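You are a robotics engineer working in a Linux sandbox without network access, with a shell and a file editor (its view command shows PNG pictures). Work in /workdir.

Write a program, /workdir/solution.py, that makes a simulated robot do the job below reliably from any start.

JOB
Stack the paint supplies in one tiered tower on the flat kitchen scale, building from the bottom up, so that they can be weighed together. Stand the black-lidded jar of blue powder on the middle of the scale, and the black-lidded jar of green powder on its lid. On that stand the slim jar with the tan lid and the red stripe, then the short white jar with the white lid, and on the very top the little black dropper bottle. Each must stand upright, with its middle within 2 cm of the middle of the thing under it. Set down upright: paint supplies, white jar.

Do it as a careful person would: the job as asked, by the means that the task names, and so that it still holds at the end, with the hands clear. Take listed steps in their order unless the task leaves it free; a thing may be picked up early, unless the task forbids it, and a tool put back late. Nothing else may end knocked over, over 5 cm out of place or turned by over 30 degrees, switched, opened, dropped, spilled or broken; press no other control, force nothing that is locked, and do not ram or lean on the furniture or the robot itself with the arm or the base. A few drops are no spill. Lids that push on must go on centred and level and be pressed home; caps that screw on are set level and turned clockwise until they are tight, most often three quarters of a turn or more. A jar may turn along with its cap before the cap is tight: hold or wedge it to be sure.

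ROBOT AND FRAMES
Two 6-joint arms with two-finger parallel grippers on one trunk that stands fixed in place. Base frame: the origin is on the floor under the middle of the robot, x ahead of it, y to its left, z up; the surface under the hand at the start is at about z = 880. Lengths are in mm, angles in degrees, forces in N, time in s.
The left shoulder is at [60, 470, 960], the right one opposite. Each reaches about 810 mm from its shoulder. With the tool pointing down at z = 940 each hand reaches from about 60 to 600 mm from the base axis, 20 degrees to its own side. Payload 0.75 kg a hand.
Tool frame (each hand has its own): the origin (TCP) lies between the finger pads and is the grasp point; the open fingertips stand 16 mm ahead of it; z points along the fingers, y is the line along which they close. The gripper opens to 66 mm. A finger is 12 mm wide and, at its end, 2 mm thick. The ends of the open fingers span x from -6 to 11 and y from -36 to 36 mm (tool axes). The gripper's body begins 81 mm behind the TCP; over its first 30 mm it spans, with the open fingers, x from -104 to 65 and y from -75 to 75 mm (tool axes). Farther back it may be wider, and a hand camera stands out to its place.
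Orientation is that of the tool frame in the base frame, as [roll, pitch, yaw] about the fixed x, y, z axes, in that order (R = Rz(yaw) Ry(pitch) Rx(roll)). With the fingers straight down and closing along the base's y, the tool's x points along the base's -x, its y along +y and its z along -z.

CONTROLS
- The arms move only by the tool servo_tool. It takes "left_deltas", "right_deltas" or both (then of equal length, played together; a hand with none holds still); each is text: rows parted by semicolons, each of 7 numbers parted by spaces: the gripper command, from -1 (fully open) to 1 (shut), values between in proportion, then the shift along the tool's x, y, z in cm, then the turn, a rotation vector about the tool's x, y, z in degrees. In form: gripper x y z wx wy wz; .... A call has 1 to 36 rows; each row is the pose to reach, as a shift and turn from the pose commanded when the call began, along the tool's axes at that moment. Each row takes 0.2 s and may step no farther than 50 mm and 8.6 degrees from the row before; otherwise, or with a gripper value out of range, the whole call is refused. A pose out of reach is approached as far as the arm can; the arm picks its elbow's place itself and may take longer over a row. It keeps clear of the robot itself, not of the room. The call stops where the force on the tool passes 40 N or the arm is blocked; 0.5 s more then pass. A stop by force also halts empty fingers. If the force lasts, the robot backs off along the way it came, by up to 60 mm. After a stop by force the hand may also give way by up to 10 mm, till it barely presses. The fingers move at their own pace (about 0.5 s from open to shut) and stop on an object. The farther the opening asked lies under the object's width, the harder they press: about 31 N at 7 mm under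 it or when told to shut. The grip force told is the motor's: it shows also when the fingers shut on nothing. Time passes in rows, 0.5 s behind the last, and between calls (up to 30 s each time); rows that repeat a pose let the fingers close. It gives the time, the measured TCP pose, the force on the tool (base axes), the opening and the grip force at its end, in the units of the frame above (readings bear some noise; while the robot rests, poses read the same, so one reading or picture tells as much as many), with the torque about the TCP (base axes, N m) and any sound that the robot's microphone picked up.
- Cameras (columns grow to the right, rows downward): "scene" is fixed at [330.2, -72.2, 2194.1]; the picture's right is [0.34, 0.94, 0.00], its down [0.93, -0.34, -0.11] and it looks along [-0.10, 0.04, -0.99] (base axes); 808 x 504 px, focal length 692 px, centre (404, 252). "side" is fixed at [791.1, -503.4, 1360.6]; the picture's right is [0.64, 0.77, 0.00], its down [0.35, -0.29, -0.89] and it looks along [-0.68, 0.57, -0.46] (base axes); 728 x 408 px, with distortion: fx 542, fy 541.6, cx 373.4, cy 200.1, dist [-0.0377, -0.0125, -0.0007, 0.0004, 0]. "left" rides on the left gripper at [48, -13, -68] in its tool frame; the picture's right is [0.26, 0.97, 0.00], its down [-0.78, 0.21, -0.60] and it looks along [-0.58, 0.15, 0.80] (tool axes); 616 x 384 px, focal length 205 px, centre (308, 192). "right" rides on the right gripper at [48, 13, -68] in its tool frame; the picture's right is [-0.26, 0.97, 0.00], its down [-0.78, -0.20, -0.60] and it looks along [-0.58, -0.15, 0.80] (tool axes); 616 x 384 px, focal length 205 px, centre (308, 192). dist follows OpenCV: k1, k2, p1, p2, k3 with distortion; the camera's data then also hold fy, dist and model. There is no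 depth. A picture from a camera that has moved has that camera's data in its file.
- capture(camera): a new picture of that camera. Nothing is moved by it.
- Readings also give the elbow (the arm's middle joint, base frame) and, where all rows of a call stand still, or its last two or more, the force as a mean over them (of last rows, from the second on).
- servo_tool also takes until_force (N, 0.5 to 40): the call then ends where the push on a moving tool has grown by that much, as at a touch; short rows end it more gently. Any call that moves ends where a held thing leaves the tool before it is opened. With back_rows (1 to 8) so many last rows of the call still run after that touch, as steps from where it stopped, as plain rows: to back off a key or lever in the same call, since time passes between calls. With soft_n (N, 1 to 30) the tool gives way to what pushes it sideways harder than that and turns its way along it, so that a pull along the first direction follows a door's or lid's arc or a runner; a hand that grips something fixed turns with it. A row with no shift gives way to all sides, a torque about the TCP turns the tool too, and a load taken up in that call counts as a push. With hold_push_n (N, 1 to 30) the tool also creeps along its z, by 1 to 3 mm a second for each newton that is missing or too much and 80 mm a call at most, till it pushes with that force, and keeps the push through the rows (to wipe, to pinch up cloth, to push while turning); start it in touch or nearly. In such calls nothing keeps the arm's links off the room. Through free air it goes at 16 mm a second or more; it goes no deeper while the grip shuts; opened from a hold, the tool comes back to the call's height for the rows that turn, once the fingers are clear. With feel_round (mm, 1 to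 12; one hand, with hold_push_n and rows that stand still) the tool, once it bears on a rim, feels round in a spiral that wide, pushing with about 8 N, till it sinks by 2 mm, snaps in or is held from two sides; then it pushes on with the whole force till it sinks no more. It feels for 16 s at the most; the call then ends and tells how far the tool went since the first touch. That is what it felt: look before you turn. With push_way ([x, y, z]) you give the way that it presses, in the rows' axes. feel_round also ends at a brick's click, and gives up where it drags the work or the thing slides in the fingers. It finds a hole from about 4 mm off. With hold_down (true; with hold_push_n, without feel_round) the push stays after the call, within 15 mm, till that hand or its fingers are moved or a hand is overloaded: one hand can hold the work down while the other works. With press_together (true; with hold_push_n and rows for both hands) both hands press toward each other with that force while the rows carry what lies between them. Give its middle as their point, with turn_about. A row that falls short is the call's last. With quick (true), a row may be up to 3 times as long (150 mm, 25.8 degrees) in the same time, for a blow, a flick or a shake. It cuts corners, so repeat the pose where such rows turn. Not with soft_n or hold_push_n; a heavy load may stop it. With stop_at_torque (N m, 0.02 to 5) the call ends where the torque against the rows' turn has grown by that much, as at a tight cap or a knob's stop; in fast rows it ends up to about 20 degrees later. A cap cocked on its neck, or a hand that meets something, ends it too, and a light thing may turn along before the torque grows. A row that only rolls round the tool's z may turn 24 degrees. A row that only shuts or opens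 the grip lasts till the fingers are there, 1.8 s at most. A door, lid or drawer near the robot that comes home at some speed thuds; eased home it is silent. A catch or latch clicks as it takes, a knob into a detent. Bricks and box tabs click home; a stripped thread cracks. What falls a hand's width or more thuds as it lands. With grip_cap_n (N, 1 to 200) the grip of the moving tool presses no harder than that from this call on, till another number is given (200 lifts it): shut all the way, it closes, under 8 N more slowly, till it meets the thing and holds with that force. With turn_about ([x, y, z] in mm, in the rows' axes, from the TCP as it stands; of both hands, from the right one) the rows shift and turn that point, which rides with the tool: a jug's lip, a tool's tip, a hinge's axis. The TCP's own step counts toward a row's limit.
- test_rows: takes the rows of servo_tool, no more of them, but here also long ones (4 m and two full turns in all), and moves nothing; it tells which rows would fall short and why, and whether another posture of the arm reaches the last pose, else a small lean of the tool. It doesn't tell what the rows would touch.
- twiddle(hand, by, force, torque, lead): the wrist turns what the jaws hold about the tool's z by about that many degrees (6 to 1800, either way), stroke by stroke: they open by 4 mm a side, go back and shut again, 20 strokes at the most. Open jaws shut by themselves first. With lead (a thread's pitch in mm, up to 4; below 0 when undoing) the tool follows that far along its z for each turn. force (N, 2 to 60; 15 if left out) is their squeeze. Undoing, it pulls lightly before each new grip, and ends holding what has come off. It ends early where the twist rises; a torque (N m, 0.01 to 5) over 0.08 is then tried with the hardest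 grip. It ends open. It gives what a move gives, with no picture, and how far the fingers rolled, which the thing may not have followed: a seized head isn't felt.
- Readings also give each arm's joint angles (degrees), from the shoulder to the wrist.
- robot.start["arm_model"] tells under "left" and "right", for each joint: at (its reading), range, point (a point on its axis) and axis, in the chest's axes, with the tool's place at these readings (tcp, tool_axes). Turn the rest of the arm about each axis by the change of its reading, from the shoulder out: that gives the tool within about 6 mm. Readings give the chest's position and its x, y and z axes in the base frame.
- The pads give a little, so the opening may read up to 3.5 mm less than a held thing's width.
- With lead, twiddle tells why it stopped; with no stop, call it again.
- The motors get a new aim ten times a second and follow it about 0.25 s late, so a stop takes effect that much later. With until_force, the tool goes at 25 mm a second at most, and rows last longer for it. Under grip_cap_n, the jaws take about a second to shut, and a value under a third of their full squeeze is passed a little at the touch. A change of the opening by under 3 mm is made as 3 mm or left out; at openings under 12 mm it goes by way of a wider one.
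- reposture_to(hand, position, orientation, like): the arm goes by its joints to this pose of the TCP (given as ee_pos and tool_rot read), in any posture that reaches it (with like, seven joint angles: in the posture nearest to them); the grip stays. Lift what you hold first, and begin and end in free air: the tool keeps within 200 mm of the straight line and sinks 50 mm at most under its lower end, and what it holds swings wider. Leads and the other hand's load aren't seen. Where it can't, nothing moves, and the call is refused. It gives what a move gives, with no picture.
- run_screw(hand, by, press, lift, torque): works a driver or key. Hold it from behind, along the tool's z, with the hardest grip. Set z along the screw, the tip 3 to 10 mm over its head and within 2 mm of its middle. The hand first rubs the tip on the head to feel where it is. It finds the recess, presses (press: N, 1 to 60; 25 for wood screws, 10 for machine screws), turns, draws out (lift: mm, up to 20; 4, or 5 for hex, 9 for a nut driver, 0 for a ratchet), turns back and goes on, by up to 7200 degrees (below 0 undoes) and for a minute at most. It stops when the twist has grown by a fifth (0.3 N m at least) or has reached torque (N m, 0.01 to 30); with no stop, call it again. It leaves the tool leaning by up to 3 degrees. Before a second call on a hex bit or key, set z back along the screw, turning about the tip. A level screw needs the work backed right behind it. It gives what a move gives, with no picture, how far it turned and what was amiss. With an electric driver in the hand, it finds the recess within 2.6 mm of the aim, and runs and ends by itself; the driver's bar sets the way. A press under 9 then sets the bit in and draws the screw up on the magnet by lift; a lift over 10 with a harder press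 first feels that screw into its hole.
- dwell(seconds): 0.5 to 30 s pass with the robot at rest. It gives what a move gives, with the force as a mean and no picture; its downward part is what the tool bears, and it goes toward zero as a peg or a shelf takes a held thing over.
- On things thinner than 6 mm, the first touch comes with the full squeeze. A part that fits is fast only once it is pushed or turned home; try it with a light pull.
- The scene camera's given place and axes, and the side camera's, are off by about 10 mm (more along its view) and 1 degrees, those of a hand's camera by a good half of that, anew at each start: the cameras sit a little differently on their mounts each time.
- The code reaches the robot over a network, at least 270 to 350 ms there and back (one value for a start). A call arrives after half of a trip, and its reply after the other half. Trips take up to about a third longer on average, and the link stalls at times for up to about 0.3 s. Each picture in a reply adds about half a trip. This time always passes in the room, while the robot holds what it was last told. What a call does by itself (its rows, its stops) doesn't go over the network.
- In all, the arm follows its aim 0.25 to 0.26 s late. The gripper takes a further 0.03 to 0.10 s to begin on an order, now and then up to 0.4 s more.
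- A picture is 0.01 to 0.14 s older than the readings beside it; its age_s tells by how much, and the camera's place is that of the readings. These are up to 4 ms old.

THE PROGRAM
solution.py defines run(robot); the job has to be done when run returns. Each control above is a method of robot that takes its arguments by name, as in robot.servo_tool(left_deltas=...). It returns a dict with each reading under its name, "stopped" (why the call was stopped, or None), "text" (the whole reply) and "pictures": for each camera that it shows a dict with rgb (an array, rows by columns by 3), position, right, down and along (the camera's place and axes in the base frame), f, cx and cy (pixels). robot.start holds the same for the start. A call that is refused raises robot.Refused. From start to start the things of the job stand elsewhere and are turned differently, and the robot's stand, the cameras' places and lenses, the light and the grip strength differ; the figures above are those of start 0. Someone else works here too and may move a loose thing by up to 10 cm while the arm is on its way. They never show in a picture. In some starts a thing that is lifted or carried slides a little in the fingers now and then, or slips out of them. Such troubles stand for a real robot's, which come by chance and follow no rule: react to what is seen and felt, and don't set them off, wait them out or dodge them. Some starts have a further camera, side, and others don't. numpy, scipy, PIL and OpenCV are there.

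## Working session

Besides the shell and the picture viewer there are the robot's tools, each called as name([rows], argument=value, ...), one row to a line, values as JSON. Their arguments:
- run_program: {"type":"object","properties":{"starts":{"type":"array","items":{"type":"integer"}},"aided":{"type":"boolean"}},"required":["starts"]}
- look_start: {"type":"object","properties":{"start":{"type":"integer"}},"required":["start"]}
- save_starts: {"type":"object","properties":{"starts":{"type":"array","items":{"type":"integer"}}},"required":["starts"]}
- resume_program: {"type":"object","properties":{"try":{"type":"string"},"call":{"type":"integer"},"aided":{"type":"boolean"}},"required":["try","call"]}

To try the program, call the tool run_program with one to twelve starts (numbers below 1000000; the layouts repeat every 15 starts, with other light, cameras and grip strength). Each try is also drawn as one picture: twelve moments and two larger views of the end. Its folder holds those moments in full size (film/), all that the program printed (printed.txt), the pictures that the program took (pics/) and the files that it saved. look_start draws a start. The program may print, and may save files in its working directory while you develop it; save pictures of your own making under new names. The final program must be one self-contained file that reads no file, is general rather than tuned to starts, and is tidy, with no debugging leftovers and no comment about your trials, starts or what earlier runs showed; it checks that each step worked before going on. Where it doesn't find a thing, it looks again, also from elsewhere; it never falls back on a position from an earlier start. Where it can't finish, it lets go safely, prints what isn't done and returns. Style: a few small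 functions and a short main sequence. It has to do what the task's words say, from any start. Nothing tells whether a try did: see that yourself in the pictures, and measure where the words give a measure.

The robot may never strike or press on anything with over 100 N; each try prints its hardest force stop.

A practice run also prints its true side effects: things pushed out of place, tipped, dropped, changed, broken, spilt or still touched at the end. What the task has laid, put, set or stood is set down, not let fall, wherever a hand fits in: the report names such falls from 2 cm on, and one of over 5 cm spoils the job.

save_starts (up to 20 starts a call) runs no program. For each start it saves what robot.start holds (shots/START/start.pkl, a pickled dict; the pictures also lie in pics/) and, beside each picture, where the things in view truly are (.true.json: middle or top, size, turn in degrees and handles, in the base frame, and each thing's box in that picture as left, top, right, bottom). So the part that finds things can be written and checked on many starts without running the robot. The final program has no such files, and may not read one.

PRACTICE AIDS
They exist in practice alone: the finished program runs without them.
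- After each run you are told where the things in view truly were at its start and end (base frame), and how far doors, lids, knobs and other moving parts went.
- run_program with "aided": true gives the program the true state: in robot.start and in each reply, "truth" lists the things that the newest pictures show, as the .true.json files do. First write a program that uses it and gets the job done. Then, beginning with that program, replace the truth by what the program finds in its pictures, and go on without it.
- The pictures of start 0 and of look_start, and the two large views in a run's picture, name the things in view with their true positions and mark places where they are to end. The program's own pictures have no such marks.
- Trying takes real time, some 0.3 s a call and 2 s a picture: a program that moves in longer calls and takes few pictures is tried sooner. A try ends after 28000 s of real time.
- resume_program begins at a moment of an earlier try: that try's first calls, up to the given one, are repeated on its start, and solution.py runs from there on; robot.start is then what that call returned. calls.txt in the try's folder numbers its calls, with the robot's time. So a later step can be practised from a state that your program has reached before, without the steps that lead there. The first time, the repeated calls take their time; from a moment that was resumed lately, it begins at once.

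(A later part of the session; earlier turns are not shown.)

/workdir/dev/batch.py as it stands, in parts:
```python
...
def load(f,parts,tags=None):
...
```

View /workdir/dev/m1.png

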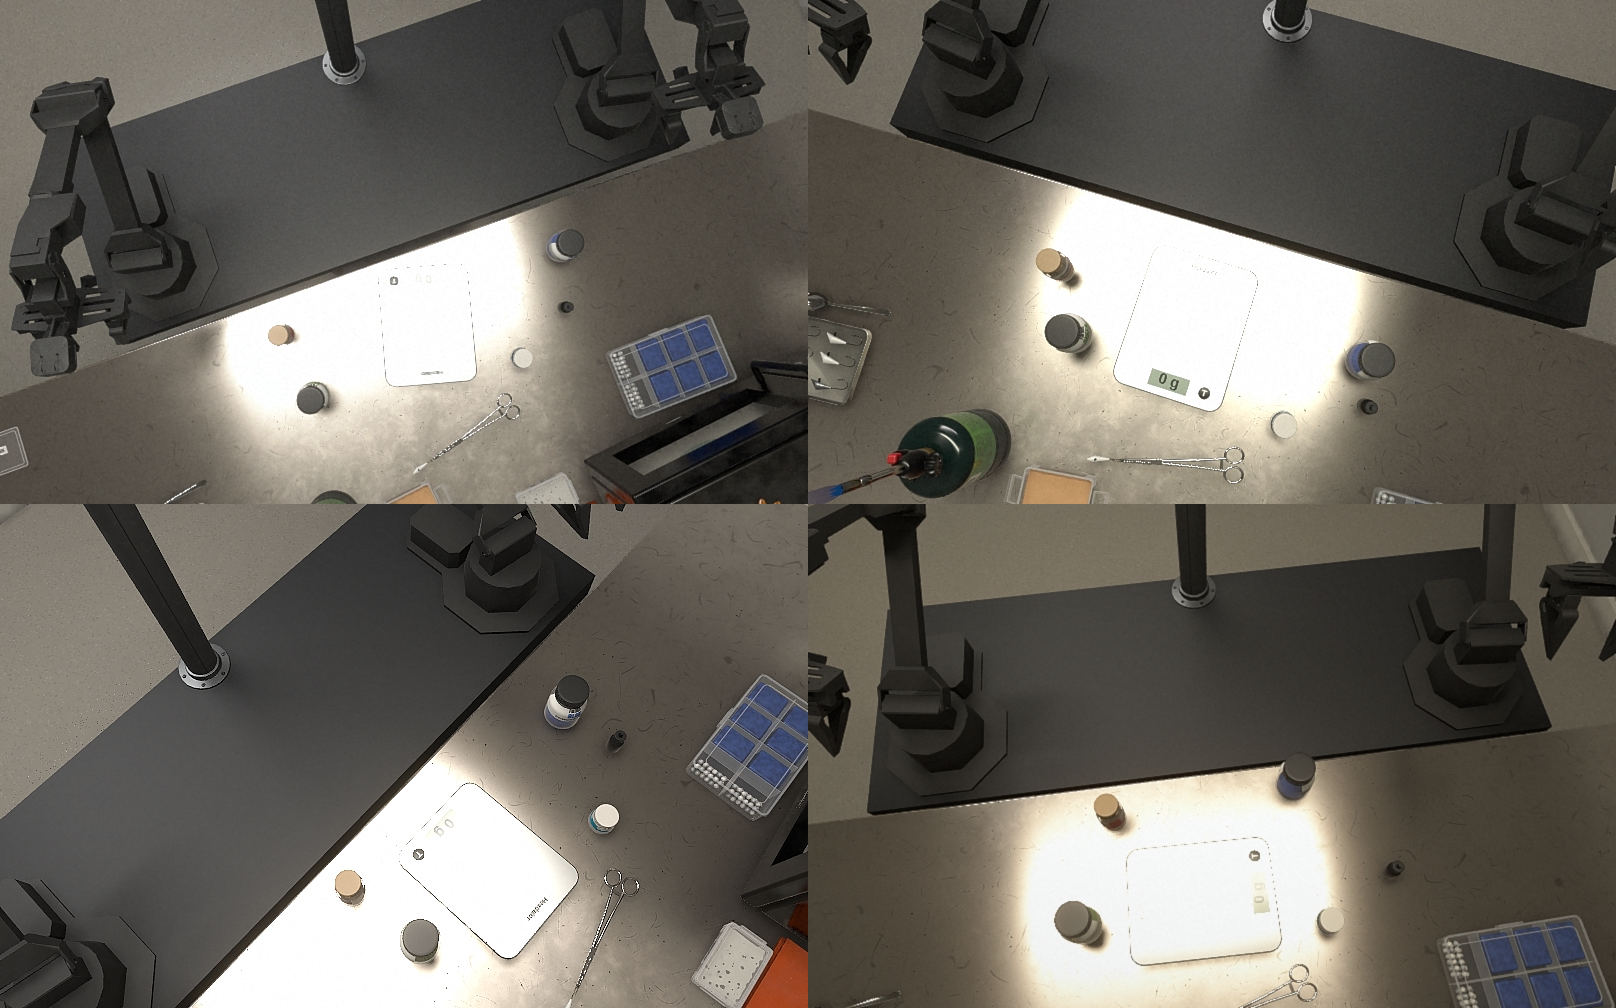

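```bash
cd /workdir; cat > dev/layouts.py <<'E'
import pickle,json,numpy as np,glob
def layout(k):
    seen={}
    for f in sorted(glob.glob(f'/workdir/shots/{k}/pics/*.true.json')):
        d=json.load(open(f))
        L=d if isinstance(d,list) else d.get('things',d)
        for t in L:
            if t['name'] in('lid','dropper cap') or 'size' not in t:continue
            seen[(t['name'],tuple(np.round(t['centre'][:2]).astype(int)))]=t
    return seen
if __name__=='__main__':
  for k in range(15):
    seen=layout(k)
    print(k,'; '.join(f"{n[:7]} {c[0]},{c[1]}"+(f" y{t['yaw']:.0f}" if 'scale' in n else '') for (n,c),t in sorted(seen.items()) if n[:4] in('powd','kitc','pigm','glit','scen')))
  allk={}
  for k in range(15):
    for (n,c),t in layout(k).items():
        if n[:4] not in('powd','kitc','pigm','glit','scen'): allk.setdefault(n,[]).append((c,t['size'],t.get('foot_top_z')))
  for n,v in allk.items():
    c=np.array([a[0] for a in v]); print(n,len(v),c.min(0),c.max(0),v[0][1],v[0][2])
E
python dev/layouts.py
```

```text
0 glitter 460,120; kitchen 343,-24 y-105; pigment 271,-280; powder  292,265; powder  397,-263; scent d 400,230
1 glitter 460,220; kitchen 406,15 y-1; pigment 249,-165; powder  256,303; powder  322,-145; scent d 400,330
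2 glitter 460,220; kitchen 380,50 y-90; pigment 391,-204; powder  363,250; powder  415,-91; scent d 400,330
3 glitter 460,220; kitchen 380,50 y-90; pigment 259,-109; powder  306,321; powder  379,-96; scent d 400,330
4 glitter 460,120; kitchen 380,-50 y-90; pigment 263,-377; powder  241,123; powder  354,-187; scent d 400,230
5 glitter 460,170; kitchen 364,-8 y89; pigment 335,-220; powder  336,262; powder  424,-168; scent d 400,280
6 glitter 460,170; kitchen 323,-56 y-88; pigment 346,-218; powder  276,182; powder  477,-202; scent d 400,280
7 glitter 560,170; kitchen 447,-19 y23; pigment 364,-303; powder  411,259; powder  464,-274; scent d 500,280
8 glitter 460,170; kitchen 380,0 y-90; pigment 401,-148; powder  276,233; powder  469,-228; scent d 400,280
9 glitter 460,120; kitchen 374,-78 y89; pigment 318,-290; powder  271,255; powder  479,-251; scent d 400,230
10 glitter 460,220; kitchen 290,64 y-98; pigment 313,-120; powder  317,362; powder  386,-154; scent d 400,330
11 glitter 460,220; kitchen 380,50 y-90; pigment 353,-248; powder  323,368; powder  418,-136; scent d 400,330
12 glitter 510,220; kitchen 417,37 y-103; pigment 382,-164; powder  387,363; powder  494,-135; scent d 450,330
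13 glitter 460,170; kitchen 341,-37 y89; pigment 335,-270; powder  331,239; powder  383,-187; scent d 400,280
14 glitter 460,120; kitchen 403,-61 y178; pigment 262,-183; powder  242,108; powder  416,-238; scent d 400,230
gas torch 7 [ 619 -312] [ 719 -262] [48.0, 33.0, 126.0] [1046.0, 1172.0]
jig 14 [ 532 -517] [ 582 -114] [54.0, 10.0, 20.0] [878.0, 901.0]
teaspoon 6 [ 485 -470] [ 535 -470] [140.0, 29.0, 14.0] [880.0, 894.0]
locking forceps 12 [544  -8] [644  92] [182.0, 31.0, 5.0] [879.0, 893.0]
bead string 3 [535 285] [535 335] [8.0, 49.0, 8.0] [892.0, 900.0]
bronze powder box lid 1 [ 350 -750] [ 350 -750] [99.0, 74.0, 3.0] [880.0, 883.0]
```

```bash
cd /workdir
cat > solution.py <<'E'
import numpy as np, pickle
from scipy.spatial.transform import Rotation as Ro
SH={'left':np.array([60,470,960.]),'right':np.array([60,-470,960.])}
def frame(az,al):
    az,al=np.radians([az,al])
    z=np.array([np.cos(az)*np.cos(al),np.sin(az)*np.cos(al),-np.sin(al)])
    y=np.array([-np.sin(az),np.cos(az),0])
    return np.column_stack([np.cross(y,z),y,z])
def run(robot):
    log=[dict(robot.start,tag='start')]; r=robot.start
    for h,az in (('left',-45),('right',45)):
        p=SH[h]+[150*np.cos(np.radians(az)),150*np.sin(np.radians(az)),180]
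        like=list(r[h+'_joint angles']); like[4]=0; like[6]=0
        r=robot.reposture_to(hand=h,position=list(p),orientation=list(Ro.from_matrix(frame(az,60)).as_euler('xyz',degrees=True)),like=like)
    for cam in ('scene','left','right'):
        c=robot.capture(camera=cam); log.append(dict(r,pictures=c['pictures'],truth=c['truth'],tag='park'))
    pickle.dump(log,open('log.pkl','wb'))
E
cp solution.py dev/explore5.py
```

```text
(no output)
```

run_program(starts=[0,1,2,3,4,5,6,7,8,9,10,11], aided=true)

```text
start 0: the program ran to its end; ended at 6 s after 5 calls; force stops 0; side effects: none; picture: runs/006_start0/film.png
truly, at the start (base frame, mm): powder paint jar middle [292.0, 265.0, 923.0], turned 95.0 degrees; kitchen scale middle [343.0, -24.0, 889.0], turned -105.0 degrees; powder paint jar middle [397.0, -263.0, 923.0], turned -108.0 degrees; lid middle [292.0, 265.0, 962.0], turned 95.0 degrees; pigment jar middle [271.0, -280.0, 921.0], turned 112.0 degrees; lid middle [397.0, -263.0, 962.0], turned -108.0 degrees; glitter jar middle [460.0, 120.0, 897.0], turned -90.0 degrees; lid middle [271.0, -280.0, 962.0], turned 112.0 degrees; scent dropper middle [400.0, 230.0, 902.0], turned -90.0 degrees; lid middle [460.0, 120.0, 913.0], turned -90.0 degrees; kitchen scale tare button middle [246.0, -55.0, 899.0], slid to -0.0 (shut 0.0, open 2.0); dropper cap middle [400.0, 230.0, 928.0], turned -90.0 degrees; gas valve knob middle [610.0, -282.0, 1076.0], turned to 90.0 degrees (shut 0.0, open 180.0); igniter button middle [612.0, -319.0, 1096.0], slid to -0.0 (shut 0.0, open 5.0); gas torch middle [619.0, -312.0, 1109.0], turned -75.0 degrees; jig middle [582.0, -114.0, 889.0], turned -76.0 degrees
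truly, at the end (base frame, mm): powder paint jar middle [292.0, 265.0, 923.0], turned 95.0 degrees; kitchen scale middle [343.0, -24.0, 889.0], turned -105.0 degrees; powder paint jar middle [397.0, -263.0, 923.0], turned -108.0 degrees; lid middle [292.0, 265.0, 962.0], turned 95.0 degrees; pigment jar middle [271.0, -280.0, 921.0], turned 112.0 degrees; lid middle [397.0, -263.0, 962.0], turned -108.0 degrees; glitter jar middle [460.0, 120.0, 897.0], turned -90.0 degrees; lid middle [271.0, -280.0, 962.0], turned 112.0 degrees; scent dropper middle [400.0, 230.0, 902.0], turned -90.0 degrees; lid middle [460.0, 120.0, 913.0], turned -90.0 degrees; dropper cap middle [400.0, 230.0, 928.0], turned -90.0 degrees; kitchen scale tare button middle [246.0, -55.0, 899.0], slid to -0.0 (shut 0.0, open 2.0); skirt collar pack middle [534.0, 396.0, 897.0], turned -89.0 degrees; skirt collar pack middle [535.0, 346.0, 897.0], turned -89.0 degrees; skirt collar pack middle [533.0, 445.0, 897.0], turned -89.0 degrees; bead string middle [536.0, 294.0, 896.0], turned -89.0 degrees
truly, parts that move: kitchen scale tare button slides from 0 (shut) to 2 (open) mm: -0 at the start, -0 to -0 on the way, -0 at the end; gas valve knob turns from 0 (shut) to 180 (open) degrees: 90 at the start, 90 to 90 on the way, 90 at the end; igniter button slides from 0 (shut) to 5 (open) mm: -0 at the start, -0 to -0 on the way, -0 at the end

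start 1: the program ran to its end; ended at 6 s after 5 calls; force stops 0; side effects: none; picture: runs/006_start1/film.png
truly, at the start (base frame, mm): powder paint jar middle [256.0, 303.0, 923.0], turned -121.0 degrees; kitchen scale middle [406.0, 15.0, 889.0], turned -1.0 degrees; powder paint jar middle [322.0, -145.0, 923.0], turned 9.0 degrees; lid middle [256.0, 303.0, 962.0], turned -121.0 degrees; pigment jar middle [249.0, -165.0, 921.0], turned -153.0 degrees; lid middle [322.0, -145.0, 962.0], turned 9.0 degrees; glitter jar middle [460.0, 220.0, 897.0], turned -90.0 degrees; lid middle [249.0, -165.0, 962.0], turned -152.0 degrees; scent dropper middle [400.0, 330.0, 902.0], turned -90.0 degrees; lid middle [460.0, 220.0, 913.0], turned -90.0 degrees; dropper cap middle [400.0, 330.0, 928.0], turned -90.0 degrees; teaspoon middle [485.0, -470.0, 887.0], turned -82.0 degrees; jig middle [532.0, -450.0, 887.0], turned -85.0 degrees; jig middle [539.0, -517.0, 887.0], turned -81.0 degrees; jig middle [563.0, -448.0, 887.0], turned -89.0 degrees; locking forceps middle [544.0, 92.0, 886.0], turned -76.0 degrees
truly, at the end (base frame, mm): powder paint jar middle [256.0, 303.0, 923.0], turned -121.0 degrees; kitchen scale middle [406.0, 15.0, 889.0], turned -1.0 degrees; powder paint jar middle [322.0, -145.0, 923.0], turned 9.0 degrees; lid middle [256.0, 303.0, 962.0], turned -121.0 degrees; pigment jar middle [249.0, -165.0, 921.0], turned -153.0 degrees; lid middle [322.0, -145.0, 962.0], turned 9.0 degrees; glitter jar middle [460.0, 220.0, 897.0], turned -90.0 degrees; lid middle [249.0, -165.0, 962.0], turned -152.0 degrees; scent dropper middle [400.0, 330.0, 902.0], turned -90.0 degrees; lid middle [460.0, 220.0, 913.0], turned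 -90.0 degrees; dropper cap middle [400.0, 330.0, 928.0], turned -90.0 degrees; teaspoon middle [485.0, -470.0, 887.0], turned -82.0 degrees; bead string middle [535.0, 385.0, 896.0], turned -89.0 degrees; bead string middle [536.0, 394.0, 896.0], turned -89.0 degrees; bead string middle [535.0, 381.0, 888.0], turned -89.0 degrees; skirt collar pack middle [535.0, 446.0, 897.0], turned -89.0 degrees

start 2: the program ran to its end; ended at 6 s after 5 calls; force stops 0; side effects: none; picture: runs/006_start2/film.png
truly, at the start (base frame, mm): powder paint jar middle [363.0, 250.0, 923.0], turned -50.0 degrees; kitchen scale middle [380.0, 50.0, 889.0], turned -90.0 degrees; powder paint jar middle [415.0, -91.0, 923.0], turned -87.0 degrees; lid middle [363.0, 250.0, 962.0], turned -50.0 degrees; pigment jar middle [391.0, -204.0, 921.0], turned 88.0 degrees; lid middle [415.0, -91.0, 962.0], turned -88.0 degrees; glitter jar middle [460.0, 220.0, 897.0], turned -90.0 degrees; lid middle [391.0, -204.0, 962.0], turned 88.0 degrees; scent dropper middle [400.0, 330.0, 902.0], turned -90.0 degrees; lid middle [460.0, 220.0, 913.0], turned -90.0 degrees; dropper cap middle [400.0, 330.0, 928.0], turned -90.0 degrees; kitchen scale tare button middle [294.0, -5.0, 899.0], slid to -0.0 (shut 0.0, open 2.0); teaspoon middle [485.0, -470.0, 887.0], turned -82.0 degrees; jig middle [532.0, -450.0, 887.0], turned -85.0 degrees; locking forceps middle [544.0, 92.0, 886.0], turned -76.0 degrees; jig middle [539.0, -517.0, 887.0], turned -81.0 degrees
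truly, at the end (base frame, mm): powder paint jar middle [363.0, 250.0, 923.0], turned -50.0 degrees; kitchen scale middle [380.0, 50.0, 889.0], turned -90.0 degrees; powder paint jar middle [415.0, -91.0, 923.0], turned -87.0 degrees; lid middle [363.0, 250.0, 962.0], turned -50.0 degrees; pigment jar middle [391.0, -204.0, 921.0], turned 88.0 degrees; lid middle [415.0, -91.0, 962.0], turned -88.0 degrees; glitter jar middle [460.0, 220.0, 897.0], turned -90.0 degrees; lid middle [391.0, -204.0, 962.0], turned 88.0 degrees; scent dropper middle [400.0, 330.0, 902.0], turned -90.0 degrees; lid middle [460.0, 220.0, 913.0], turned -90.0 degrees; dropper cap middle [400.0, 330.0, 928.0], turned -90.0 degrees; teaspoon middle [485.0, -470.0, 887.0], turned -82.0 degrees; bead string middle [535.0, 385.0, 896.0], turned -89.0 degrees; bead string middle [536.0, 394.0, 896.0], turned -89.0 degrees; skirt collar pack middle [535.0, 446.0, 897.0], turned -89.0 degrees; bead string middle [537.0, 399.0, 888.0], turned -89.0 degrees
truly, parts that move: kitchen scale tare button slides from 0 (shut) to 2 (open) mm: -0 at the start, -0 to -0 on the way, -0 at the end

start 3: the program ran to its end; ended at 6 s after 5 calls; force stops 0; side effects: none; picture: runs/006_start3/film.png
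truly, at the start (base frame, mm): powder paint jar middle [306.0, 321.0, 923.0], turned 59.0 degrees; kitchen scale middle [380.0, 50.0, 889.0], turned -90.0 degrees; powder paint jar middle [379.0, -96.0, 923.0], turned -94.0 degrees; lid middle [306.0, 321.0, 962.0], turned 59.0 degrees; pigment jar middle [259.0, -109.0, 921.0], turned -100.0 degrees; lid middle [379.0, -96.0, 962.0], turned -94.0 degrees; glitter jar middle [460.0, 220.0, 897.0], turned -90.0 degrees; lid middle [259.0, -109.0, 962.0], turned -100.0 degrees; scent dropper middle [400.0, 330.0, 902.0], turned -90.0 degrees; lid middle [460.0, 220.0, 913.0], turned -90.0 degrees; dropper cap middle [400.0, 330.0, 928.0], turned -90.0 degrees; teaspoon middle [485.0, -470.0, 887.0], turned -82.0 degrees; kitchen scale tare button middle [294.0, -5.0, 899.0], slid to -0.0 (shut 0.0, open 2.0); jig middle [532.0, -450.0, 887.0], turned -85.0 degrees; jig middle [539.0, -517.0, 887.0], turned -81.0 degrees; jig middle [563.0, -448.0, 887.0], turned -89.0 degrees
truly, at the end (base frame, mm): powder paint jar middle [306.0, 321.0, 923.0], turned 59.0 degrees; kitchen scale middle [380.0, 50.0, 889.0], turned -90.0 degrees; powder paint jar middle [379.0, -96.0, 923.0], turned -94.0 degrees; lid middle [306.0, 321.0, 962.0], turned 59.0 degrees; pigment jar middle [259.0, -109.0, 921.0], turned -100.0 degrees; lid middle [379.0, -96.0, 962.0], turned -94.0 degrees; glitter jar middle [460.0, 220.0, 897.0], turned -90.0 degrees; lid middle [259.0, -109.0, 962.0], turned -100.0 degrees; scent dropper middle [400.0, 330.0, 902.0], turned -90.0 degrees; lid middle [460.0, 220.0, 913.0], turned -90.0 degrees; dropper cap middle [400.0, 330.0, 928.0], turned -90.0 degrees; teaspoon middle [485.0, -470.0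, 887.0], turned -82.0 degrees; bead string middle [535.0, 385.0, 896.0], turned -89.0 degrees; bead string middle [536.0, 394.0, 896.0], turned -89.0 degrees; bead string middle [535.0, 381.0, 888.0], turned -89.0 degrees; skirt collar pack middle [535.0, 446.0, 897.0], turned -89.0 degrees
truly, parts that move: kitchen scale tare button slides from 0 (shut) to 2 (open) mm: -0 at the start, -0 to -0 on the way, -0 at the end

start 4: the program ran to its end; ended at 7 s after 5 calls; force stops 0; side effects: none; picture: runs/006_start4/film.png
truly, at the start (base frame, mm): powder paint jar middle [241.0, 123.0, 923.0], turned 7.0 degrees; kitchen scale middle [380.0, -50.0, 889.0], turned -90.0 degrees; powder paint jar middle [354.0, -187.0, 923.0], turned 126.0 degrees; lid middle [241.0, 123.0, 962.0], turned 7.0 degrees; pigment jar middle [263.0, -377.0, 921.0], turned -143.0 degrees; lid middle [354.0, -187.0, 962.0], turned 126.0 degrees; glitter jar middle [460.0, 120.0, 897.0], turned -90.0 degrees; lid middle [263.0, -377.0, 962.0], turned -143.0 degrees; scent dropper middle [400.0, 230.0, 902.0], turned -90.0 degrees; lid middle [460.0, 120.0, 913.0], turned -90.0 degrees; kitchen scale tare button middle [294.0, -105.0, 899.0], slid to -0.0 (shut 0.0, open 2.0); dropper cap middle [400.0, 230.0, 928.0], turned -90.0 degrees; gas valve knob middle [610.0, -282.0, 1076.0], turned to 90.0 degrees (shut 0.0, open 180.0); igniter button middle [612.0, -319.0, 1096.0], slid to -0.0 (shut 0.0, open 5.0); gas torch middle [619.0, -312.0, 1109.0], turned -75.0 degrees; locking forceps middle [544.0, -8.0, 886.0], turned -76.0 degrees
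truly, at the end (base frame, mm): powder paint jar middle [241.0, 123.0, 923.0], turned 7.0 degrees; kitchen scale middle [380.0, -50.0, 889.0], turned -90.0 degrees; powder paint jar middle [354.0, -187.0, 923.0], turned 126.0 degrees; lid middle [241.0, 123.0, 962.0], turned 7.0 degrees; pigment jar middle [263.0, -377.0, 921.0], turned -143.0 degrees; lid middle [354.0, -187.0, 962.0], turned 126.0 degrees; glitter jar middle [460.0, 120.0, 897.0], turned -90.0 degrees; lid middle [263.0, -377.0, 962.0], turned -143.0 degrees; scent dropper middle [400.0, 230.0, 902.0], turned -90.0 degrees; lid middle [460.0, 120.0, 913.0], turned -90.0 degrees; dropper cap middle [400.0, 230.0, 928.0], turned -90.0 degrees; kitchen scale tare button middle [294.0, -105.0, 899.0], slid to -0.0 (shut 0.0, open 2.0); skirt collar pack middle [535.0, 346.0, 897.0], turned -89.0 degrees; skirt collar pack middle [534.0, 396.0, 897.0], turned -89.0 degrees; igniter button middle [612.0, -319.0, 1096.0], slid to -0.0 (shut 0.0, open 5.0); skirt collar pack middle [533.0, 445.0, 897.0], turned -89.0 degrees
truly, parts that move: kitchen scale tare button slides from 0 (shut) to 2 (open) mm: -0 at the start, -0 to -0 on the way, -0 at the end; gas valve knob turns from 0 (shut) to 180 (open) degrees: 90 at the start, 90 to 90 on the way, 90 at the end; igniter button slides from 0 (shut) to 5 (open) mm: -0 at the start, -0 to -0 on the way, -0 at the end

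start 5: the program ran to its end; ended at 7 s after 5 calls; force stops 0; side effects: none; picture: runs/006_start5/film.png
truly, at the start (base frame, mm): powder paint jar middle [336.0, 262.0, 923.0], turned 176.0 degrees; kitchen scale middle [364.0, -8.0, 889.0], turned 89.0 degrees; powder paint jar middle [424.0, -168.0, 923.0], turned -165.0 degrees; lid middle [336.0, 262.0, 962.0], turned 176.0 degrees; pigment jar middle [335.0, -220.0, 921.0], turned -170.0 degrees; lid middle [424.0, -168.0, 962.0], turned -165.0 degrees; glitter jar middle [460.0, 170.0, 897.0], turned -90.0 degrees; lid middle [335.0, -220.0, 962.0], turned -170.0 degrees; scent dropper middle [400.0, 280.0, 902.0], turned -90.0 degrees; lid middle [460.0, 170.0, 913.0], turned -90.0 degrees; dropper cap middle [400.0, 280.0, 928.0], turned -90.0 degrees; kitchen scale tare button middle [451.0, 46.0, 899.0], slid to -0.0 (shut 0.0, open 2.0); gas valve knob middle [611.0, -232.0, 1076.0], turned to 90.0 degrees (shut 0.0, open 180.0); igniter button middle [612.0, -269.0, 1096.0], slid to -0.0 (shut 0.0, open 5.0); gas torch middle [619.0, -262.0, 1109.0], turned -75.0 degrees; locking forceps middle [544.0, 42.0, 886.0], turned -76.0 degrees
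truly, at the end (base frame, mm): powder paint jar middle [336.0, 262.0, 923.0], turned 176.0 degrees; kitchen scale middle [364.0, -8.0, 889.0], turned 89.0 degrees; powder paint jar middle [424.0, -168.0, 923.0], turned -165.0 degrees; lid middle [336.0, 262.0, 962.0], turned 176.0 degrees; pigment jar middle [335.0, -220.0, 921.0], turned -170.0 degrees; lid middle [424.0, -168.0, 962.0], turned -165.0 degrees; glitter jar middle [460.0, 170.0, 897.0], turned -90.0 degrees; lid middle [335.0, -220.0, 962.0], turned -170.0 degrees; scent dropper middle [400.0, 280.0, 902.0], turned -90.0 degrees; lid middle [460.0, 170.0, 913.0], turned -90.0 degrees; dropper cap middle [400.0, 280.0, 928.0], turned -90.0 degrees; teaspoon middle [485.0, -520.0, 887.0], turned -82.0 degrees; skirt collar pack middle [535.0, 396.0, 897.0], turned -89.0 degrees; bead string middle [535.0, 335.0, 896.0], turned -89.0 degrees; bead string middle [536.0, 344.0, 896.0], turned -89.0 degrees
truly, parts that move: kitchen scale tare button slides from 0 (shut) to 2 (open) mm: -0 at the start, -0 to -0 on the way, -0 at the end; gas valve knob turns from 0 (shut) to 180 (open) degrees: 90 at the start, 90 to 90 on the way, 90 at the end; igniter button slides from 0 (shut) to 5 (open) mm: -0 at the start, -0 to -0 on the way, -0 at the end

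start 6: the program ran to its end; ended at 6 s after 5 calls; force stops 0; side effects: none; picture: runs/006_start6/film.png
truly, at the start (base frame, mm): powder paint jar middle [276.0, 182.0, 923.0], turned 6.0 degrees; kitchen scale middle [323.0, -56.0, 889.0], turned -88.0 degrees; powder paint jar middle [477.0, -202.0, 923.0], turned -71.0 degrees; lid middle [276.0, 182.0, 962.0], turned 6.0 degrees; pigment jar middle [346.0, -218.0, 921.0], turned -48.0 degrees; lid middle [477.0, -202.0, 962.0], turned -71.0 degrees; glitter jar middle [460.0, 170.0, 897.0], turned -90.0 degrees; lid middle [346.0, -218.0, 962.0], turned -48.0 degrees; scent dropper middle [400.0, 280.0, 902.0], turned -90.0 degrees; lid middle [460.0, 170.0, 913.0], turned -90.0 degrees; kitchen scale tare button middle [239.0, -114.0, 899.0], slid to -0.0 (shut 0.0, open 2.0); dropper cap middle [400.0, 280.0, 928.0], turned -90.0 degrees; gas valve knob middle [611.0, -232.0, 1076.0], turned to 90.0 degrees (shut 0.0, open 180.0); igniter button middle [612.0, -269.0, 1096.0], slid to -0.0 (shut 0.0, open 5.0); locking forceps middle [544.0, 42.0, 886.0], turned -76.0 degrees; gas torch middle [619.0, -262.0, 1109.0], turned -75.0 degrees
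truly, at the end (base frame, mm): powder paint jar middle [276.0, 182.0, 923.0], turned 6.0 degrees; kitchen scale middle [323.0, -56.0, 889.0], turned -88.0 degrees; powder paint jar middle [477.0, -202.0, 923.0], turned -71.0 degrees; lid middle [276.0, 182.0, 962.0], turned 6.0 degrees; pigment jar middle [346.0, -218.0, 921.0], turned -48.0 degrees; lid middle [477.0, -202.0, 962.0], turned -71.0 degrees; glitter jar middle [460.0, 170.0, 897.0], turned -90.0 degrees; lid middle [346.0, -218.0, 962.0], turned -48.0 degrees; scent dropper middle [400.0, 280.0, 902.0], turned -90.0 degrees; lid middle [460.0, 170.0, 913.0], turned -90.0 degrees; dropper cap middle [400.0, 280.0, 928.0], turned -90.0 degrees; kitchen scale tare button middle [239.0, -114.0, 899.0], slid to -0.0 (shut 0.0, open 2.0); skirt collar pack middle [535.0, 396.0, 897.0], turned -89.0 degrees; bead string middle [535.0, 335.0, 896.0], turned -89.0 degrees; bead string middle [536.0, 344.0, 896.0], turned -89.0 degrees; skirt collar pack middle [534.0, 446.0, 897.0], turned -89.0 degrees
truly, parts that move: kitchen scale tare button slides from 0 (shut) to 2 (open) mm: -0 at the start, -0 to -0 on the way, -0 at the end; gas valve knob turns from 0 (shut) to 180 (open) degrees: 90 at the start, 90 to 90 on the way, 90 at the end; igniter button slides from 0 (shut) to 5 (open) mm: -0 at the start, -0 to -0 on the way, -0 at the end

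start 7: the program ran to its end; ended at 6 s after 5 calls; force stops 0; side effects: none; picture: runs/006_start7/film.png
truly, at the start (base frame, mm): powder paint jar middle [411.0, 259.0, 923.0], turned 90.0 degrees; kitchen scale middle [447.0, -19.0, 889.0], turned 23.0 degrees; powder paint jar middle [464.0, -274.0, 923.0], turned 117.0 degrees; lid middle [411.0, 259.0, 962.0], turned 90.0 degrees; pigment jar middle [364.0, -303.0, 921.0], turned 72.0 degrees; lid middle [464.0, -274.0, 962.0], turned 117.0 degrees; glitter jar middle [560.0, 170.0, 897.0], turned -90.0 degrees; lid middle [364.0, -303.0, 962.0], turned 72.0 degrees; scent dropper middle [500.0, 280.0, 902.0], turned -90.0 degrees; lid middle [560.0, 170.0, 913.0], turned -90.0 degrees; kitchen scale tare button middle [531.0, -77.0, 899.0], slid to -0.0 (shut 0.0, open 2.0); dropper cap middle [500.0, 280.0, 928.0], turned -90.0 degrees; gas valve knob middle [711.0, -232.0, 1076.0], turned to 90.0 degrees (shut 0.0, open 180.0); igniter button middle [712.0, -269.0, 1096.0], slid to -0.0 (shut 0.0, open 5.0); gas torch middle [719.0, -262.0, 1109.0], turned -75.0 degrees; locking forceps middle [644.0, 42.0, 886.0], turned -76.0 degrees
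truly, at the end (base frame, mm): powder paint jar middle [411.0, 259.0, 923.0], turned 90.0 degrees; kitchen scale middle [447.0, -19.0, 889.0], turned 23.0 degrees; powder paint jar middle [464.0, -274.0, 923.0], turned 117.0 degrees; lid middle [411.0, 259.0, 962.0], turned 90.0 degrees; pigment jar middle [364.0, -303.0, 921.0], turned 72.0 degrees; lid middle [464.0, -274.0, 962.0], turned 117.0 degrees; glitter jar middle [560.0, 170.0, 897.0], turned -90.0 degrees; lid middle [364.0, -303.0, 962.0], turned 72.0 degrees; scent dropper middle [500.0, 280.0, 902.0], turned -90.0 degrees; lid middle [560.0, 170.0, 913.0], turned -90.0 degrees; dropper cap middle [500.0, 280.0, 928.0], turned -90.0 degrees
truly, parts that move: kitchen scale tare button slides from 0 (shut) to 2 (open) mm: -0 at the start, -0 to -0 on the way, -0 at the end; gas valve knob turns from 0 (shut) to 180 (open) degrees: 90 at the start, 90 to 90 on the way, 90 at the end; igniter button slides from 0 (shut) to 5 (open) mm: -0 at the start, -0 to -0 on the way, -0 at the end

start 8: the program ran to its end; ended at 6 s after 5 calls; force stops 0; side effects: none; picture: runs/006_start8/film.png
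truly, at the start (base frame, mm): powder paint jar middle [276.0, 233.0, 923.0], turned -40.0 degrees; kitchen scale middle [380.0, 0.0, 889.0], turned -90.0 degrees; powder paint jar middle [469.0, -228.0, 923.0], turned -15.0 degrees; lid middle [276.0, 233.0, 962.0], turned -40.0 degrees; pigment jar middle [401.0, -148.0, 921.0], turned -152.0 degrees; lid middle [469.0, -228.0, 962.0], turned -15.0 degrees; glitter jar middle [460.0, 170.0, 897.0], turned -90.0 degrees; lid middle [401.0, -148.0, 962.0], turned -152.0 degrees; scent dropper middle [400.0, 280.0, 902.0], turned -90.0 degrees; lid middle [460.0, 170.0, 913.0], turned -90.0 degrees; kitchen scale tare button middle [294.0, -55.0, 899.0], slid to -0.0 (shut 0.0, open 2.0); dropper cap middle [400.0, 280.0, 928.0], turned -90.0 degrees; bead string middle [535.0, 335.0, 896.0], turned -89.0 degrees; locking forceps middle [544.0, 42.0, 886.0], turned -76.0 degrees; gas valve knob middle [611.0, -232.0, 1076.0], turned to 90.0 degrees (shut 0.0, open 180.0); bead string middle [535.0, 331.0, 888.0], turned -89.0 degrees
truly, at the end (base frame, mm): powder paint jar middle [276.0, 233.0, 923.0], turned -40.0 degrees; kitchen scale middle [380.0, 0.0, 889.0], turned -90.0 degrees; powder paint jar middle [469.0, -228.0, 923.0], turned -15.0 degrees; lid middle [276.0, 233.0, 962.0], turned -40.0 degrees; pigment jar middle [401.0, -148.0, 921.0], turned -152.0 degrees; lid middle [469.0, -228.0, 962.0], turned -15.0 degrees; glitter jar middle [460.0, 170.0, 897.0], turned -90.0 degrees; lid middle [401.0, -148.0, 962.0], turned -152.0 degrees; scent dropper middle [400.0, 280.0, 902.0], turned -90.0 degrees; lid middle [460.0, 170.0, 913.0], turned -90.0 degrees; dropper cap middle [400.0, 280.0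, 928.0], turned -90.0 degrees; kitchen scale tare button middle [294.0, -55.0, 899.0], slid to -0.0 (shut 0.0, open 2.0); skirt collar pack middle [535.0, 396.0, 897.0], turned -89.0 degrees; bead string middle [535.0, 335.0, 896.0], turned -89.0 degrees; bead string middle [536.0, 344.0, 896.0], turned -89.0 degrees; bead string middle [535.0, 331.0, 888.0], turned -89.0 degrees
truly, parts that move: kitchen scale tare button slides from 0 (shut) to 2 (open) mm: -0 at the start, -0 to -0 on the way, -0 at the end; gas valve knob turns from 0 (shut) to 180 (open) degrees: 90 at the start, 90 to 90 on the way, 90 at the end; igniter button slides from 0 (shut) to 5 (open) mm: -0 at the start, -0 to -0 on the way, -0 at the end

start 9: the program ran to its end; ended at 6 s after 5 calls; force stops 0; side effects: none; picture: runs/006_start9/film.png
truly, at the start (base frame, mm): powder paint jar middle [271.0, 255.0, 923.0], turned -73.0 degrees; kitchen scale middle [374.0, -78.0, 889.0], turned 89.0 degrees; powder paint jar middle [479.0, -251.0, 923.0], turned 157.0 degrees; lid middle [271.0, 255.0, 962.0], turned -73.0 degrees; pigment jar middle [318.0, -290.0, 921.0], turned -91.0 degrees; lid middle [479.0, -251.0, 962.0], turned 157.0 degrees; glitter jar middle [460.0, 120.0, 897.0], turned -90.0 degrees; lid middle [318.0, -290.0, 962.0], turned -91.0 degrees; scent dropper middle [400.0, 230.0, 902.0], turned -90.0 degrees; lid middle [460.0, 120.0, 913.0], turned -90.0 degrees; dropper cap middle [400.0, 230.0, 928.0], turned -90.0 degrees; kitchen scale tare button middle [461.0, -25.0, 899.0], slid to -0.0 (shut 0.0, open 2.0); gas valve knob middle [610.0, -282.0, 1076.0], turned to 90.0 degrees (shut 0.0, open 180.0); locking forceps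 middle [544.0, -8.0, 886.0], turned -76.0 degrees; forceps ring handle middle [556.0, 13.0, 885.0], turned to 0.0 degrees (shut 0.0, open 24.0); bead string middle [535.0, 285.0, 896.0], turned -89.0 degrees
truly, at the end (base frame, mm): powder paint jar middle [271.0, 255.0, 923.0], turned -73.0 degrees; kitchen scale middle [374.0, -78.0, 889.0], turned 89.0 degrees; powder paint jar middle [479.0, -251.0, 923.0], turned 157.0 degrees; lid middle [271.0, 255.0, 962.0], turned -73.0 degrees; pigment jar middle [318.0, -290.0, 921.0], turned -91.0 degrees; lid middle [479.0, -251.0, 962.0], turned 157.0 degrees; glitter jar middle [460.0, 120.0, 897.0], turned -90.0 degrees; lid middle [318.0, -290.0, 962.0], turned -91.0 degrees; scent dropper middle [400.0, 230.0, 902.0], turned -90.0 degrees; lid middle [460.0, 120.0, 913.0], turned -90.0 degrees; dropper cap middle [400.0, 230.0, 928.0], turned -90.0 degrees; skirt collar pack middle [535.0, 346.0, 897.0], turned -89.0 degrees; skirt collar pack middle [534.0, 396.0, 897.0], turned -89.0 degrees; skirt collar pack middle [533.0, 445.0, 897.0], turned -89.0 degrees; bead string middle [536.0, 294.0, 896.0], turned -89.0 degrees; bead string middle [535.0, 285.0, 896.0], turned -89.0 degrees
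truly, parts that move: kitchen scale tare button slides from 0 (shut) to 2 (open) mm: -0 at the start, -0 to -0 on the way, -0 at the end; gas valve knob turns from 0 (shut) to 180 (open) degrees: 90 at the start, 90 to 90 on the way, 90 at the end; forceps ring handle turns from 0 (shut) to 24 (open) degrees: 0 at the start, 0 to 0 on the way, 0 at the end; igniter button slides from 0 (shut) to 5 (open) mm: -0 at the start, -0 to -0 on the way, -0 at the end

start 10: the program ran to its end; ended at 6 s after 5 calls; force stops 0; side effects: none; picture: runs/006_start10/film.png
truly, at the start (base frame, mm): powder paint jar middle [317.0, 362.0, 923.0], turned -73.0 degrees; kitchen scale middle [290.0, 64.0, 889.0], turned -98.0 degrees; powder paint jar middle [386.0, -154.0, 923.0], turned -43.0 degrees; lid middle [317.0, 362.0, 962.0], turned -73.0 degrees; pigment jar middle [313.0, -120.0, 921.0], turned 91.0 degrees; lid middle [386.0, -154.0, 962.0], turned -44.0 degrees; glitter jar middle [460.0, 220.0, 897.0], turned -90.0 degrees; lid middle [313.0, -120.0, 962.0], turned 92.0 degrees; scent dropper middle [400.0, 330.0, 902.0], turned -90.0 degrees; lid middle [460.0, 220.0, 913.0], turned -90.0 degrees; dropper cap middle [400.0, 330.0, 928.0], turned -90.0 degrees; kitchen scale tare button middle [197.0, 22.0, 899.0], slid to -0.0 (shut 0.0, open 2.0); teaspoon middle [485.0, -470.0, 887.0], turned -82.0 degrees; jig middle [532.0, -450.0, 887.0], turned -85.0 degrees; jig middle [539.0, -517.0, 887.0], turned -81.0 degrees; locking forceps middle [544.0, 92.0, 886.0], turned -76.0 degrees
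truly, at the end (base frame, mm): powder paint jar middle [317.0, 362.0, 923.0], turned -73.0 degrees; kitchen scale middle [290.0, 64.0, 889.0], turned -98.0 degrees; powder paint jar middle [386.0, -154.0, 923.0], turned -43.0 degrees; lid middle [317.0, 362.0, 962.0], turned -73.0 degrees; pigment jar middle [313.0, -120.0, 921.0], turned 91.0 degrees; lid middle [386.0, -154.0, 962.0], turned -44.0 degrees; glitter jar middle [460.0, 220.0, 897.0], turned -90.0 degrees; lid middle [313.0, -120.0, 962.0], turned 92.0 degrees; scent dropper middle [400.0, 330.0, 902.0], turned -90.0 degrees; lid middle [460.0, 220.0, 913.0], turned -90.0 degrees; dropper cap middle [400.0, 330.0, 928.0], turned -90.0 degrees; kitchen scale tare button middle [197.0, 22.0, 899.0], slid to -0.0 (shut 0.0, open 2.0); teaspoon middle [485.0, -470.0, 887.0], turned -82.0 degrees
truly, parts that move: kitchen scale tare button slides from 0 (shut) to 2 (open) mm: -0 at the start, -0 to -0 on the way, -0 at the end

start 11: the program ran to its end; ended at 6 s after 5 calls; force stops 0; side effects: none; picture: runs/006_start11/film.png
truly, at the start (base frame, mm): powder paint jar middle [323.0, 368.0, 923.0], turned 105.0 degrees; kitchen scale middle [380.0, 50.0, 889.0], turned -90.0 degrees; powder paint jar middle [418.0, -136.0, 923.0], turned -58.0 degrees; lid middle [323.0, 368.0, 962.0], turned 105.0 degrees; pigment jar middle [353.0, -248.0, 921.0], turned -92.0 degrees; lid middle [418.0, -136.0, 962.0], turned -59.0 degrees; glitter jar middle [460.0, 220.0, 897.0], turned -90.0 degrees; lid middle [353.0, -248.0, 962.0], turned -92.0 degrees; scent dropper middle [400.0, 330.0, 902.0], turned -90.0 degrees; lid middle [460.0, 220.0, 913.0], turned -90.0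 degrees; dropper cap middle [400.0, 330.0, 928.0], turned -90.0 degrees; kitchen scale tare button middle [294.0, -5.0, 899.0], slid to -0.0 (shut 0.0, open 2.0); teaspoon middle [485.0, -470.0, 887.0], turned -82.0 degrees; locking forceps middle [544.0, 92.0, 886.0], turned -76.0 degrees; jig middle [532.0, -450.0, 887.0], turned -85.0 degrees; forceps ring handle middle [556.0, 114.0, 885.0], turned to 0.0 degrees (shut 0.0, open 24.0)
truly, at the end (base frame, mm): powder paint jar middle [323.0, 368.0, 923.0], turned 105.0 degrees; kitchen scale middle [380.0, 50.0, 889.0], turned -90.0 degrees; powder paint jar middle [418.0, -136.0, 923.0], turned -58.0 degrees; lid middle [323.0, 368.0, 962.0], turned 105.0 degrees; pigment jar middle [353.0, -248.0, 921.0], turned -92.0 degrees; lid middle [418.0, -136.0, 962.0], turned -59.0 degrees; glitter jar middle [460.0, 220.0, 897.0], turned -90.0 degrees; lid middle [353.0, -248.0, 962.0], turned -92.0 degrees; scent dropper middle [400.0, 330.0, 902.0], turned -90.0 degrees; lid middle [460.0, 220.0, 913.0], turned -90.0 degrees; dropper cap middle [400.0, 330.0, 928.0], turned -90.0 degrees; teaspoon middle [485.0, -470.0, 887.0], turned -82.0 degrees; bead string middle [535.0, 385.0, 896.0], turned -89.0 degrees; bead string middle [536.0, 394.0, 896.0], turned -89.0 degrees; bead string middle [535.0, 381.0, 888.0], turned -89.0 degrees; skirt collar pack middle [535.0, 446.0, 897.0], turned -89.0 degrees
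truly, parts that move: kitchen scale tare button slides from 0 (shut) to 2 (open) mm: -0 at the start, -0 to -0 on the way, -0 at the end; forceps ring handle turns from 0 (shut) to 24 (open) degrees: 0 at the start, 0 to 0 on the way, 0 at the end
```

```bash
cd /workdir; python - <<'E'
import pickle,cv2,numpy as np
rows=[]
for k in (1,7,8,10):
    log=pickle.load(open(f'runs/006_start{k}/log.pkl','rb'))
    a=cv2.resize(log[1]['pictures']['scene']['rgb'][...,::-1],(616,384))
    rows.append(np.hstack([a]+[log[i]['pictures'][h]['rgb'][::-1,::-1,::-1] for i,h in((2,'left'),(3,'right'))]))
cv2.imwrite('dev/m1.png',np.vstack(rows))
for k in range(12):
    p=pickle.load(open(f'runs/006_start{k}/log.pkl','rb'))[1]['pictures']['scene']; print(k,p['position'],p['along'].round(2),p['f'],p.get('dist'))
E
```

```text
0 [ 330.2  -72.2 2194.1] [-0.1   0.04 -0.99] 692.4 None
1 [ 166.8 -365.9 1876.6] [ 0.07  0.44 -0.89] 639.2 None
2 [ 458.1  169.1 1873.2] [-0.2  -0.17 -0.96] 585.3 None
3 [ 438.  -177.7 1895.2] [-0.23  0.26 -0.94] 682.5 None
4 [ -22.8   95.5 2168.6] [ 0.18 -0.14 -0.97] 692.4 None
5 [ 400.9   47.3 1820.3] [-0.17 -0.05 -0.98] 604.4 None
6 [ 455.6  209.5 1807.4] [-0.22 -0.26 -0.94] 541.4 None
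7 [ 278.5 -152.3 1848.6] [ 0.13  0.09 -0.99] 418.9 None
8 [ 529.3  390.8 2115.9] [-0.21 -0.3  -0.93] 692.4 None
9 [ 529.7   33.7 1824.1] [-0.3  -0.06 -0.95] 692.4 None
10 [ 340.6   47.7 2278.8] [-0.08  0.02 -1.  ] 692.4 None
11 [ 488.7   97.2 1901.5] [-0.25 -0.05 -0.97] 692.4 None
```

View /workdir/dev/m1.png

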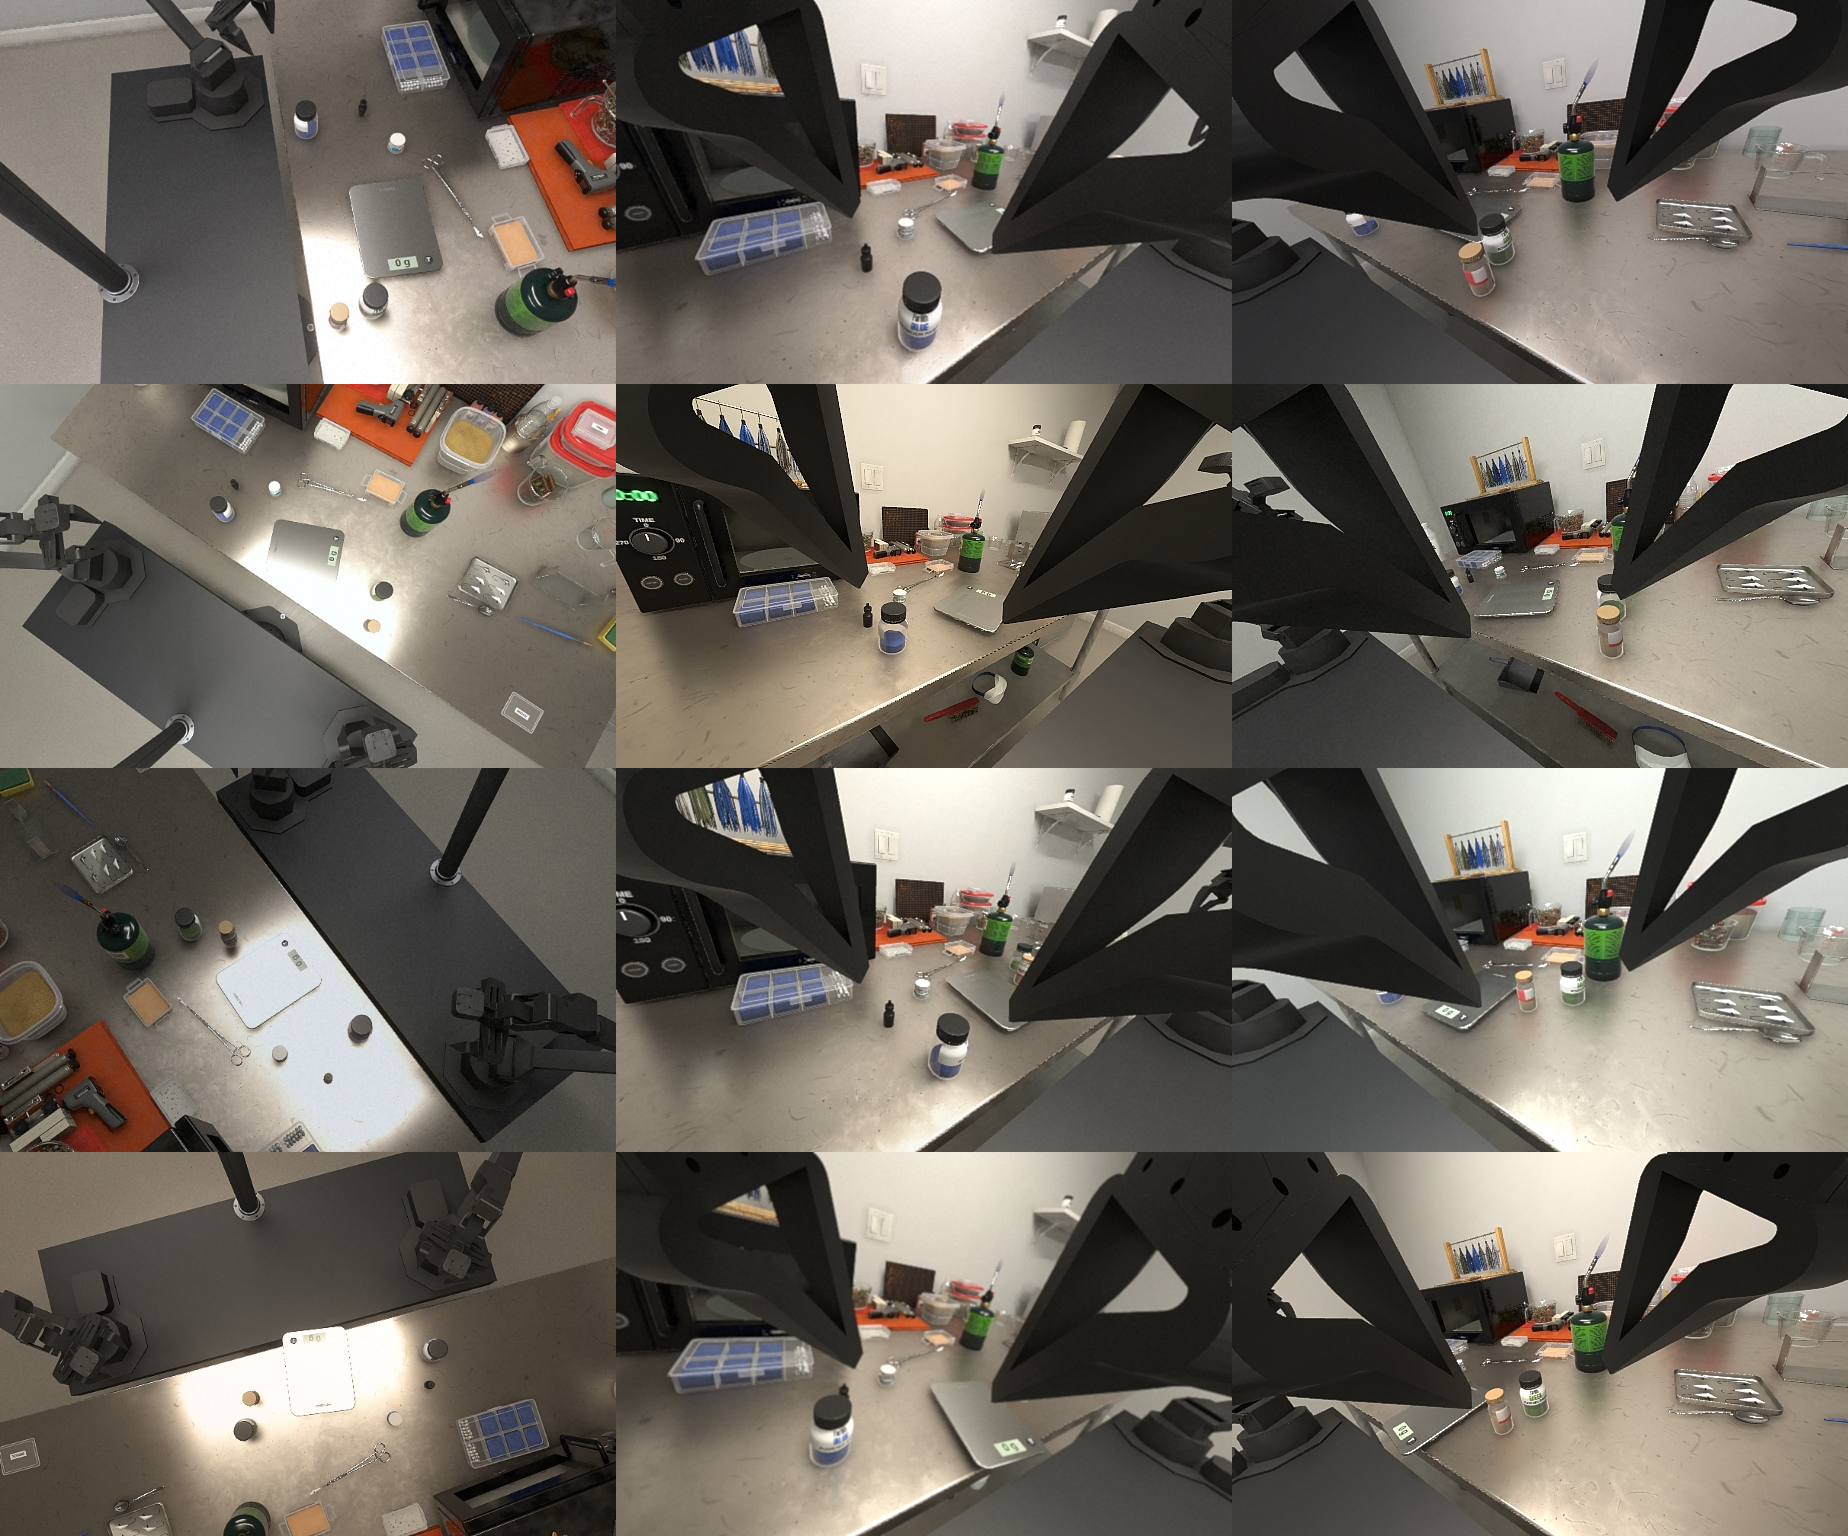

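```bash
cd /workdir; python - <<'E'
import pickle,cv2,numpy as np
L=lambda k,i,h:pickle.load(open(f'runs/006_start{k}/log.pkl','rb'))[i]['pictures'][h]['rgb']
a=L(10,2,'left')[::-1,::-1,::-1][215:335,300:460]; b=L(8,3,'right')[::-1,::-1,::-1][170:290,170:330]
c=L(1,1,'scene')[...,::-1][220:385,420:640]
s=cv2.imread('start0/pics/000_side.png'); 
z=lambda im:cv2.resize(im,(720,540),interpolation=cv2.INTER_CUBIC)
cv2.imwrite('dev/m1.png',np.vstack([np.hstack([z(a),z(b)]),np.hstack([z(c),cv2.resize(s,(720,540))])]))
E
```

```text
(no output)
```

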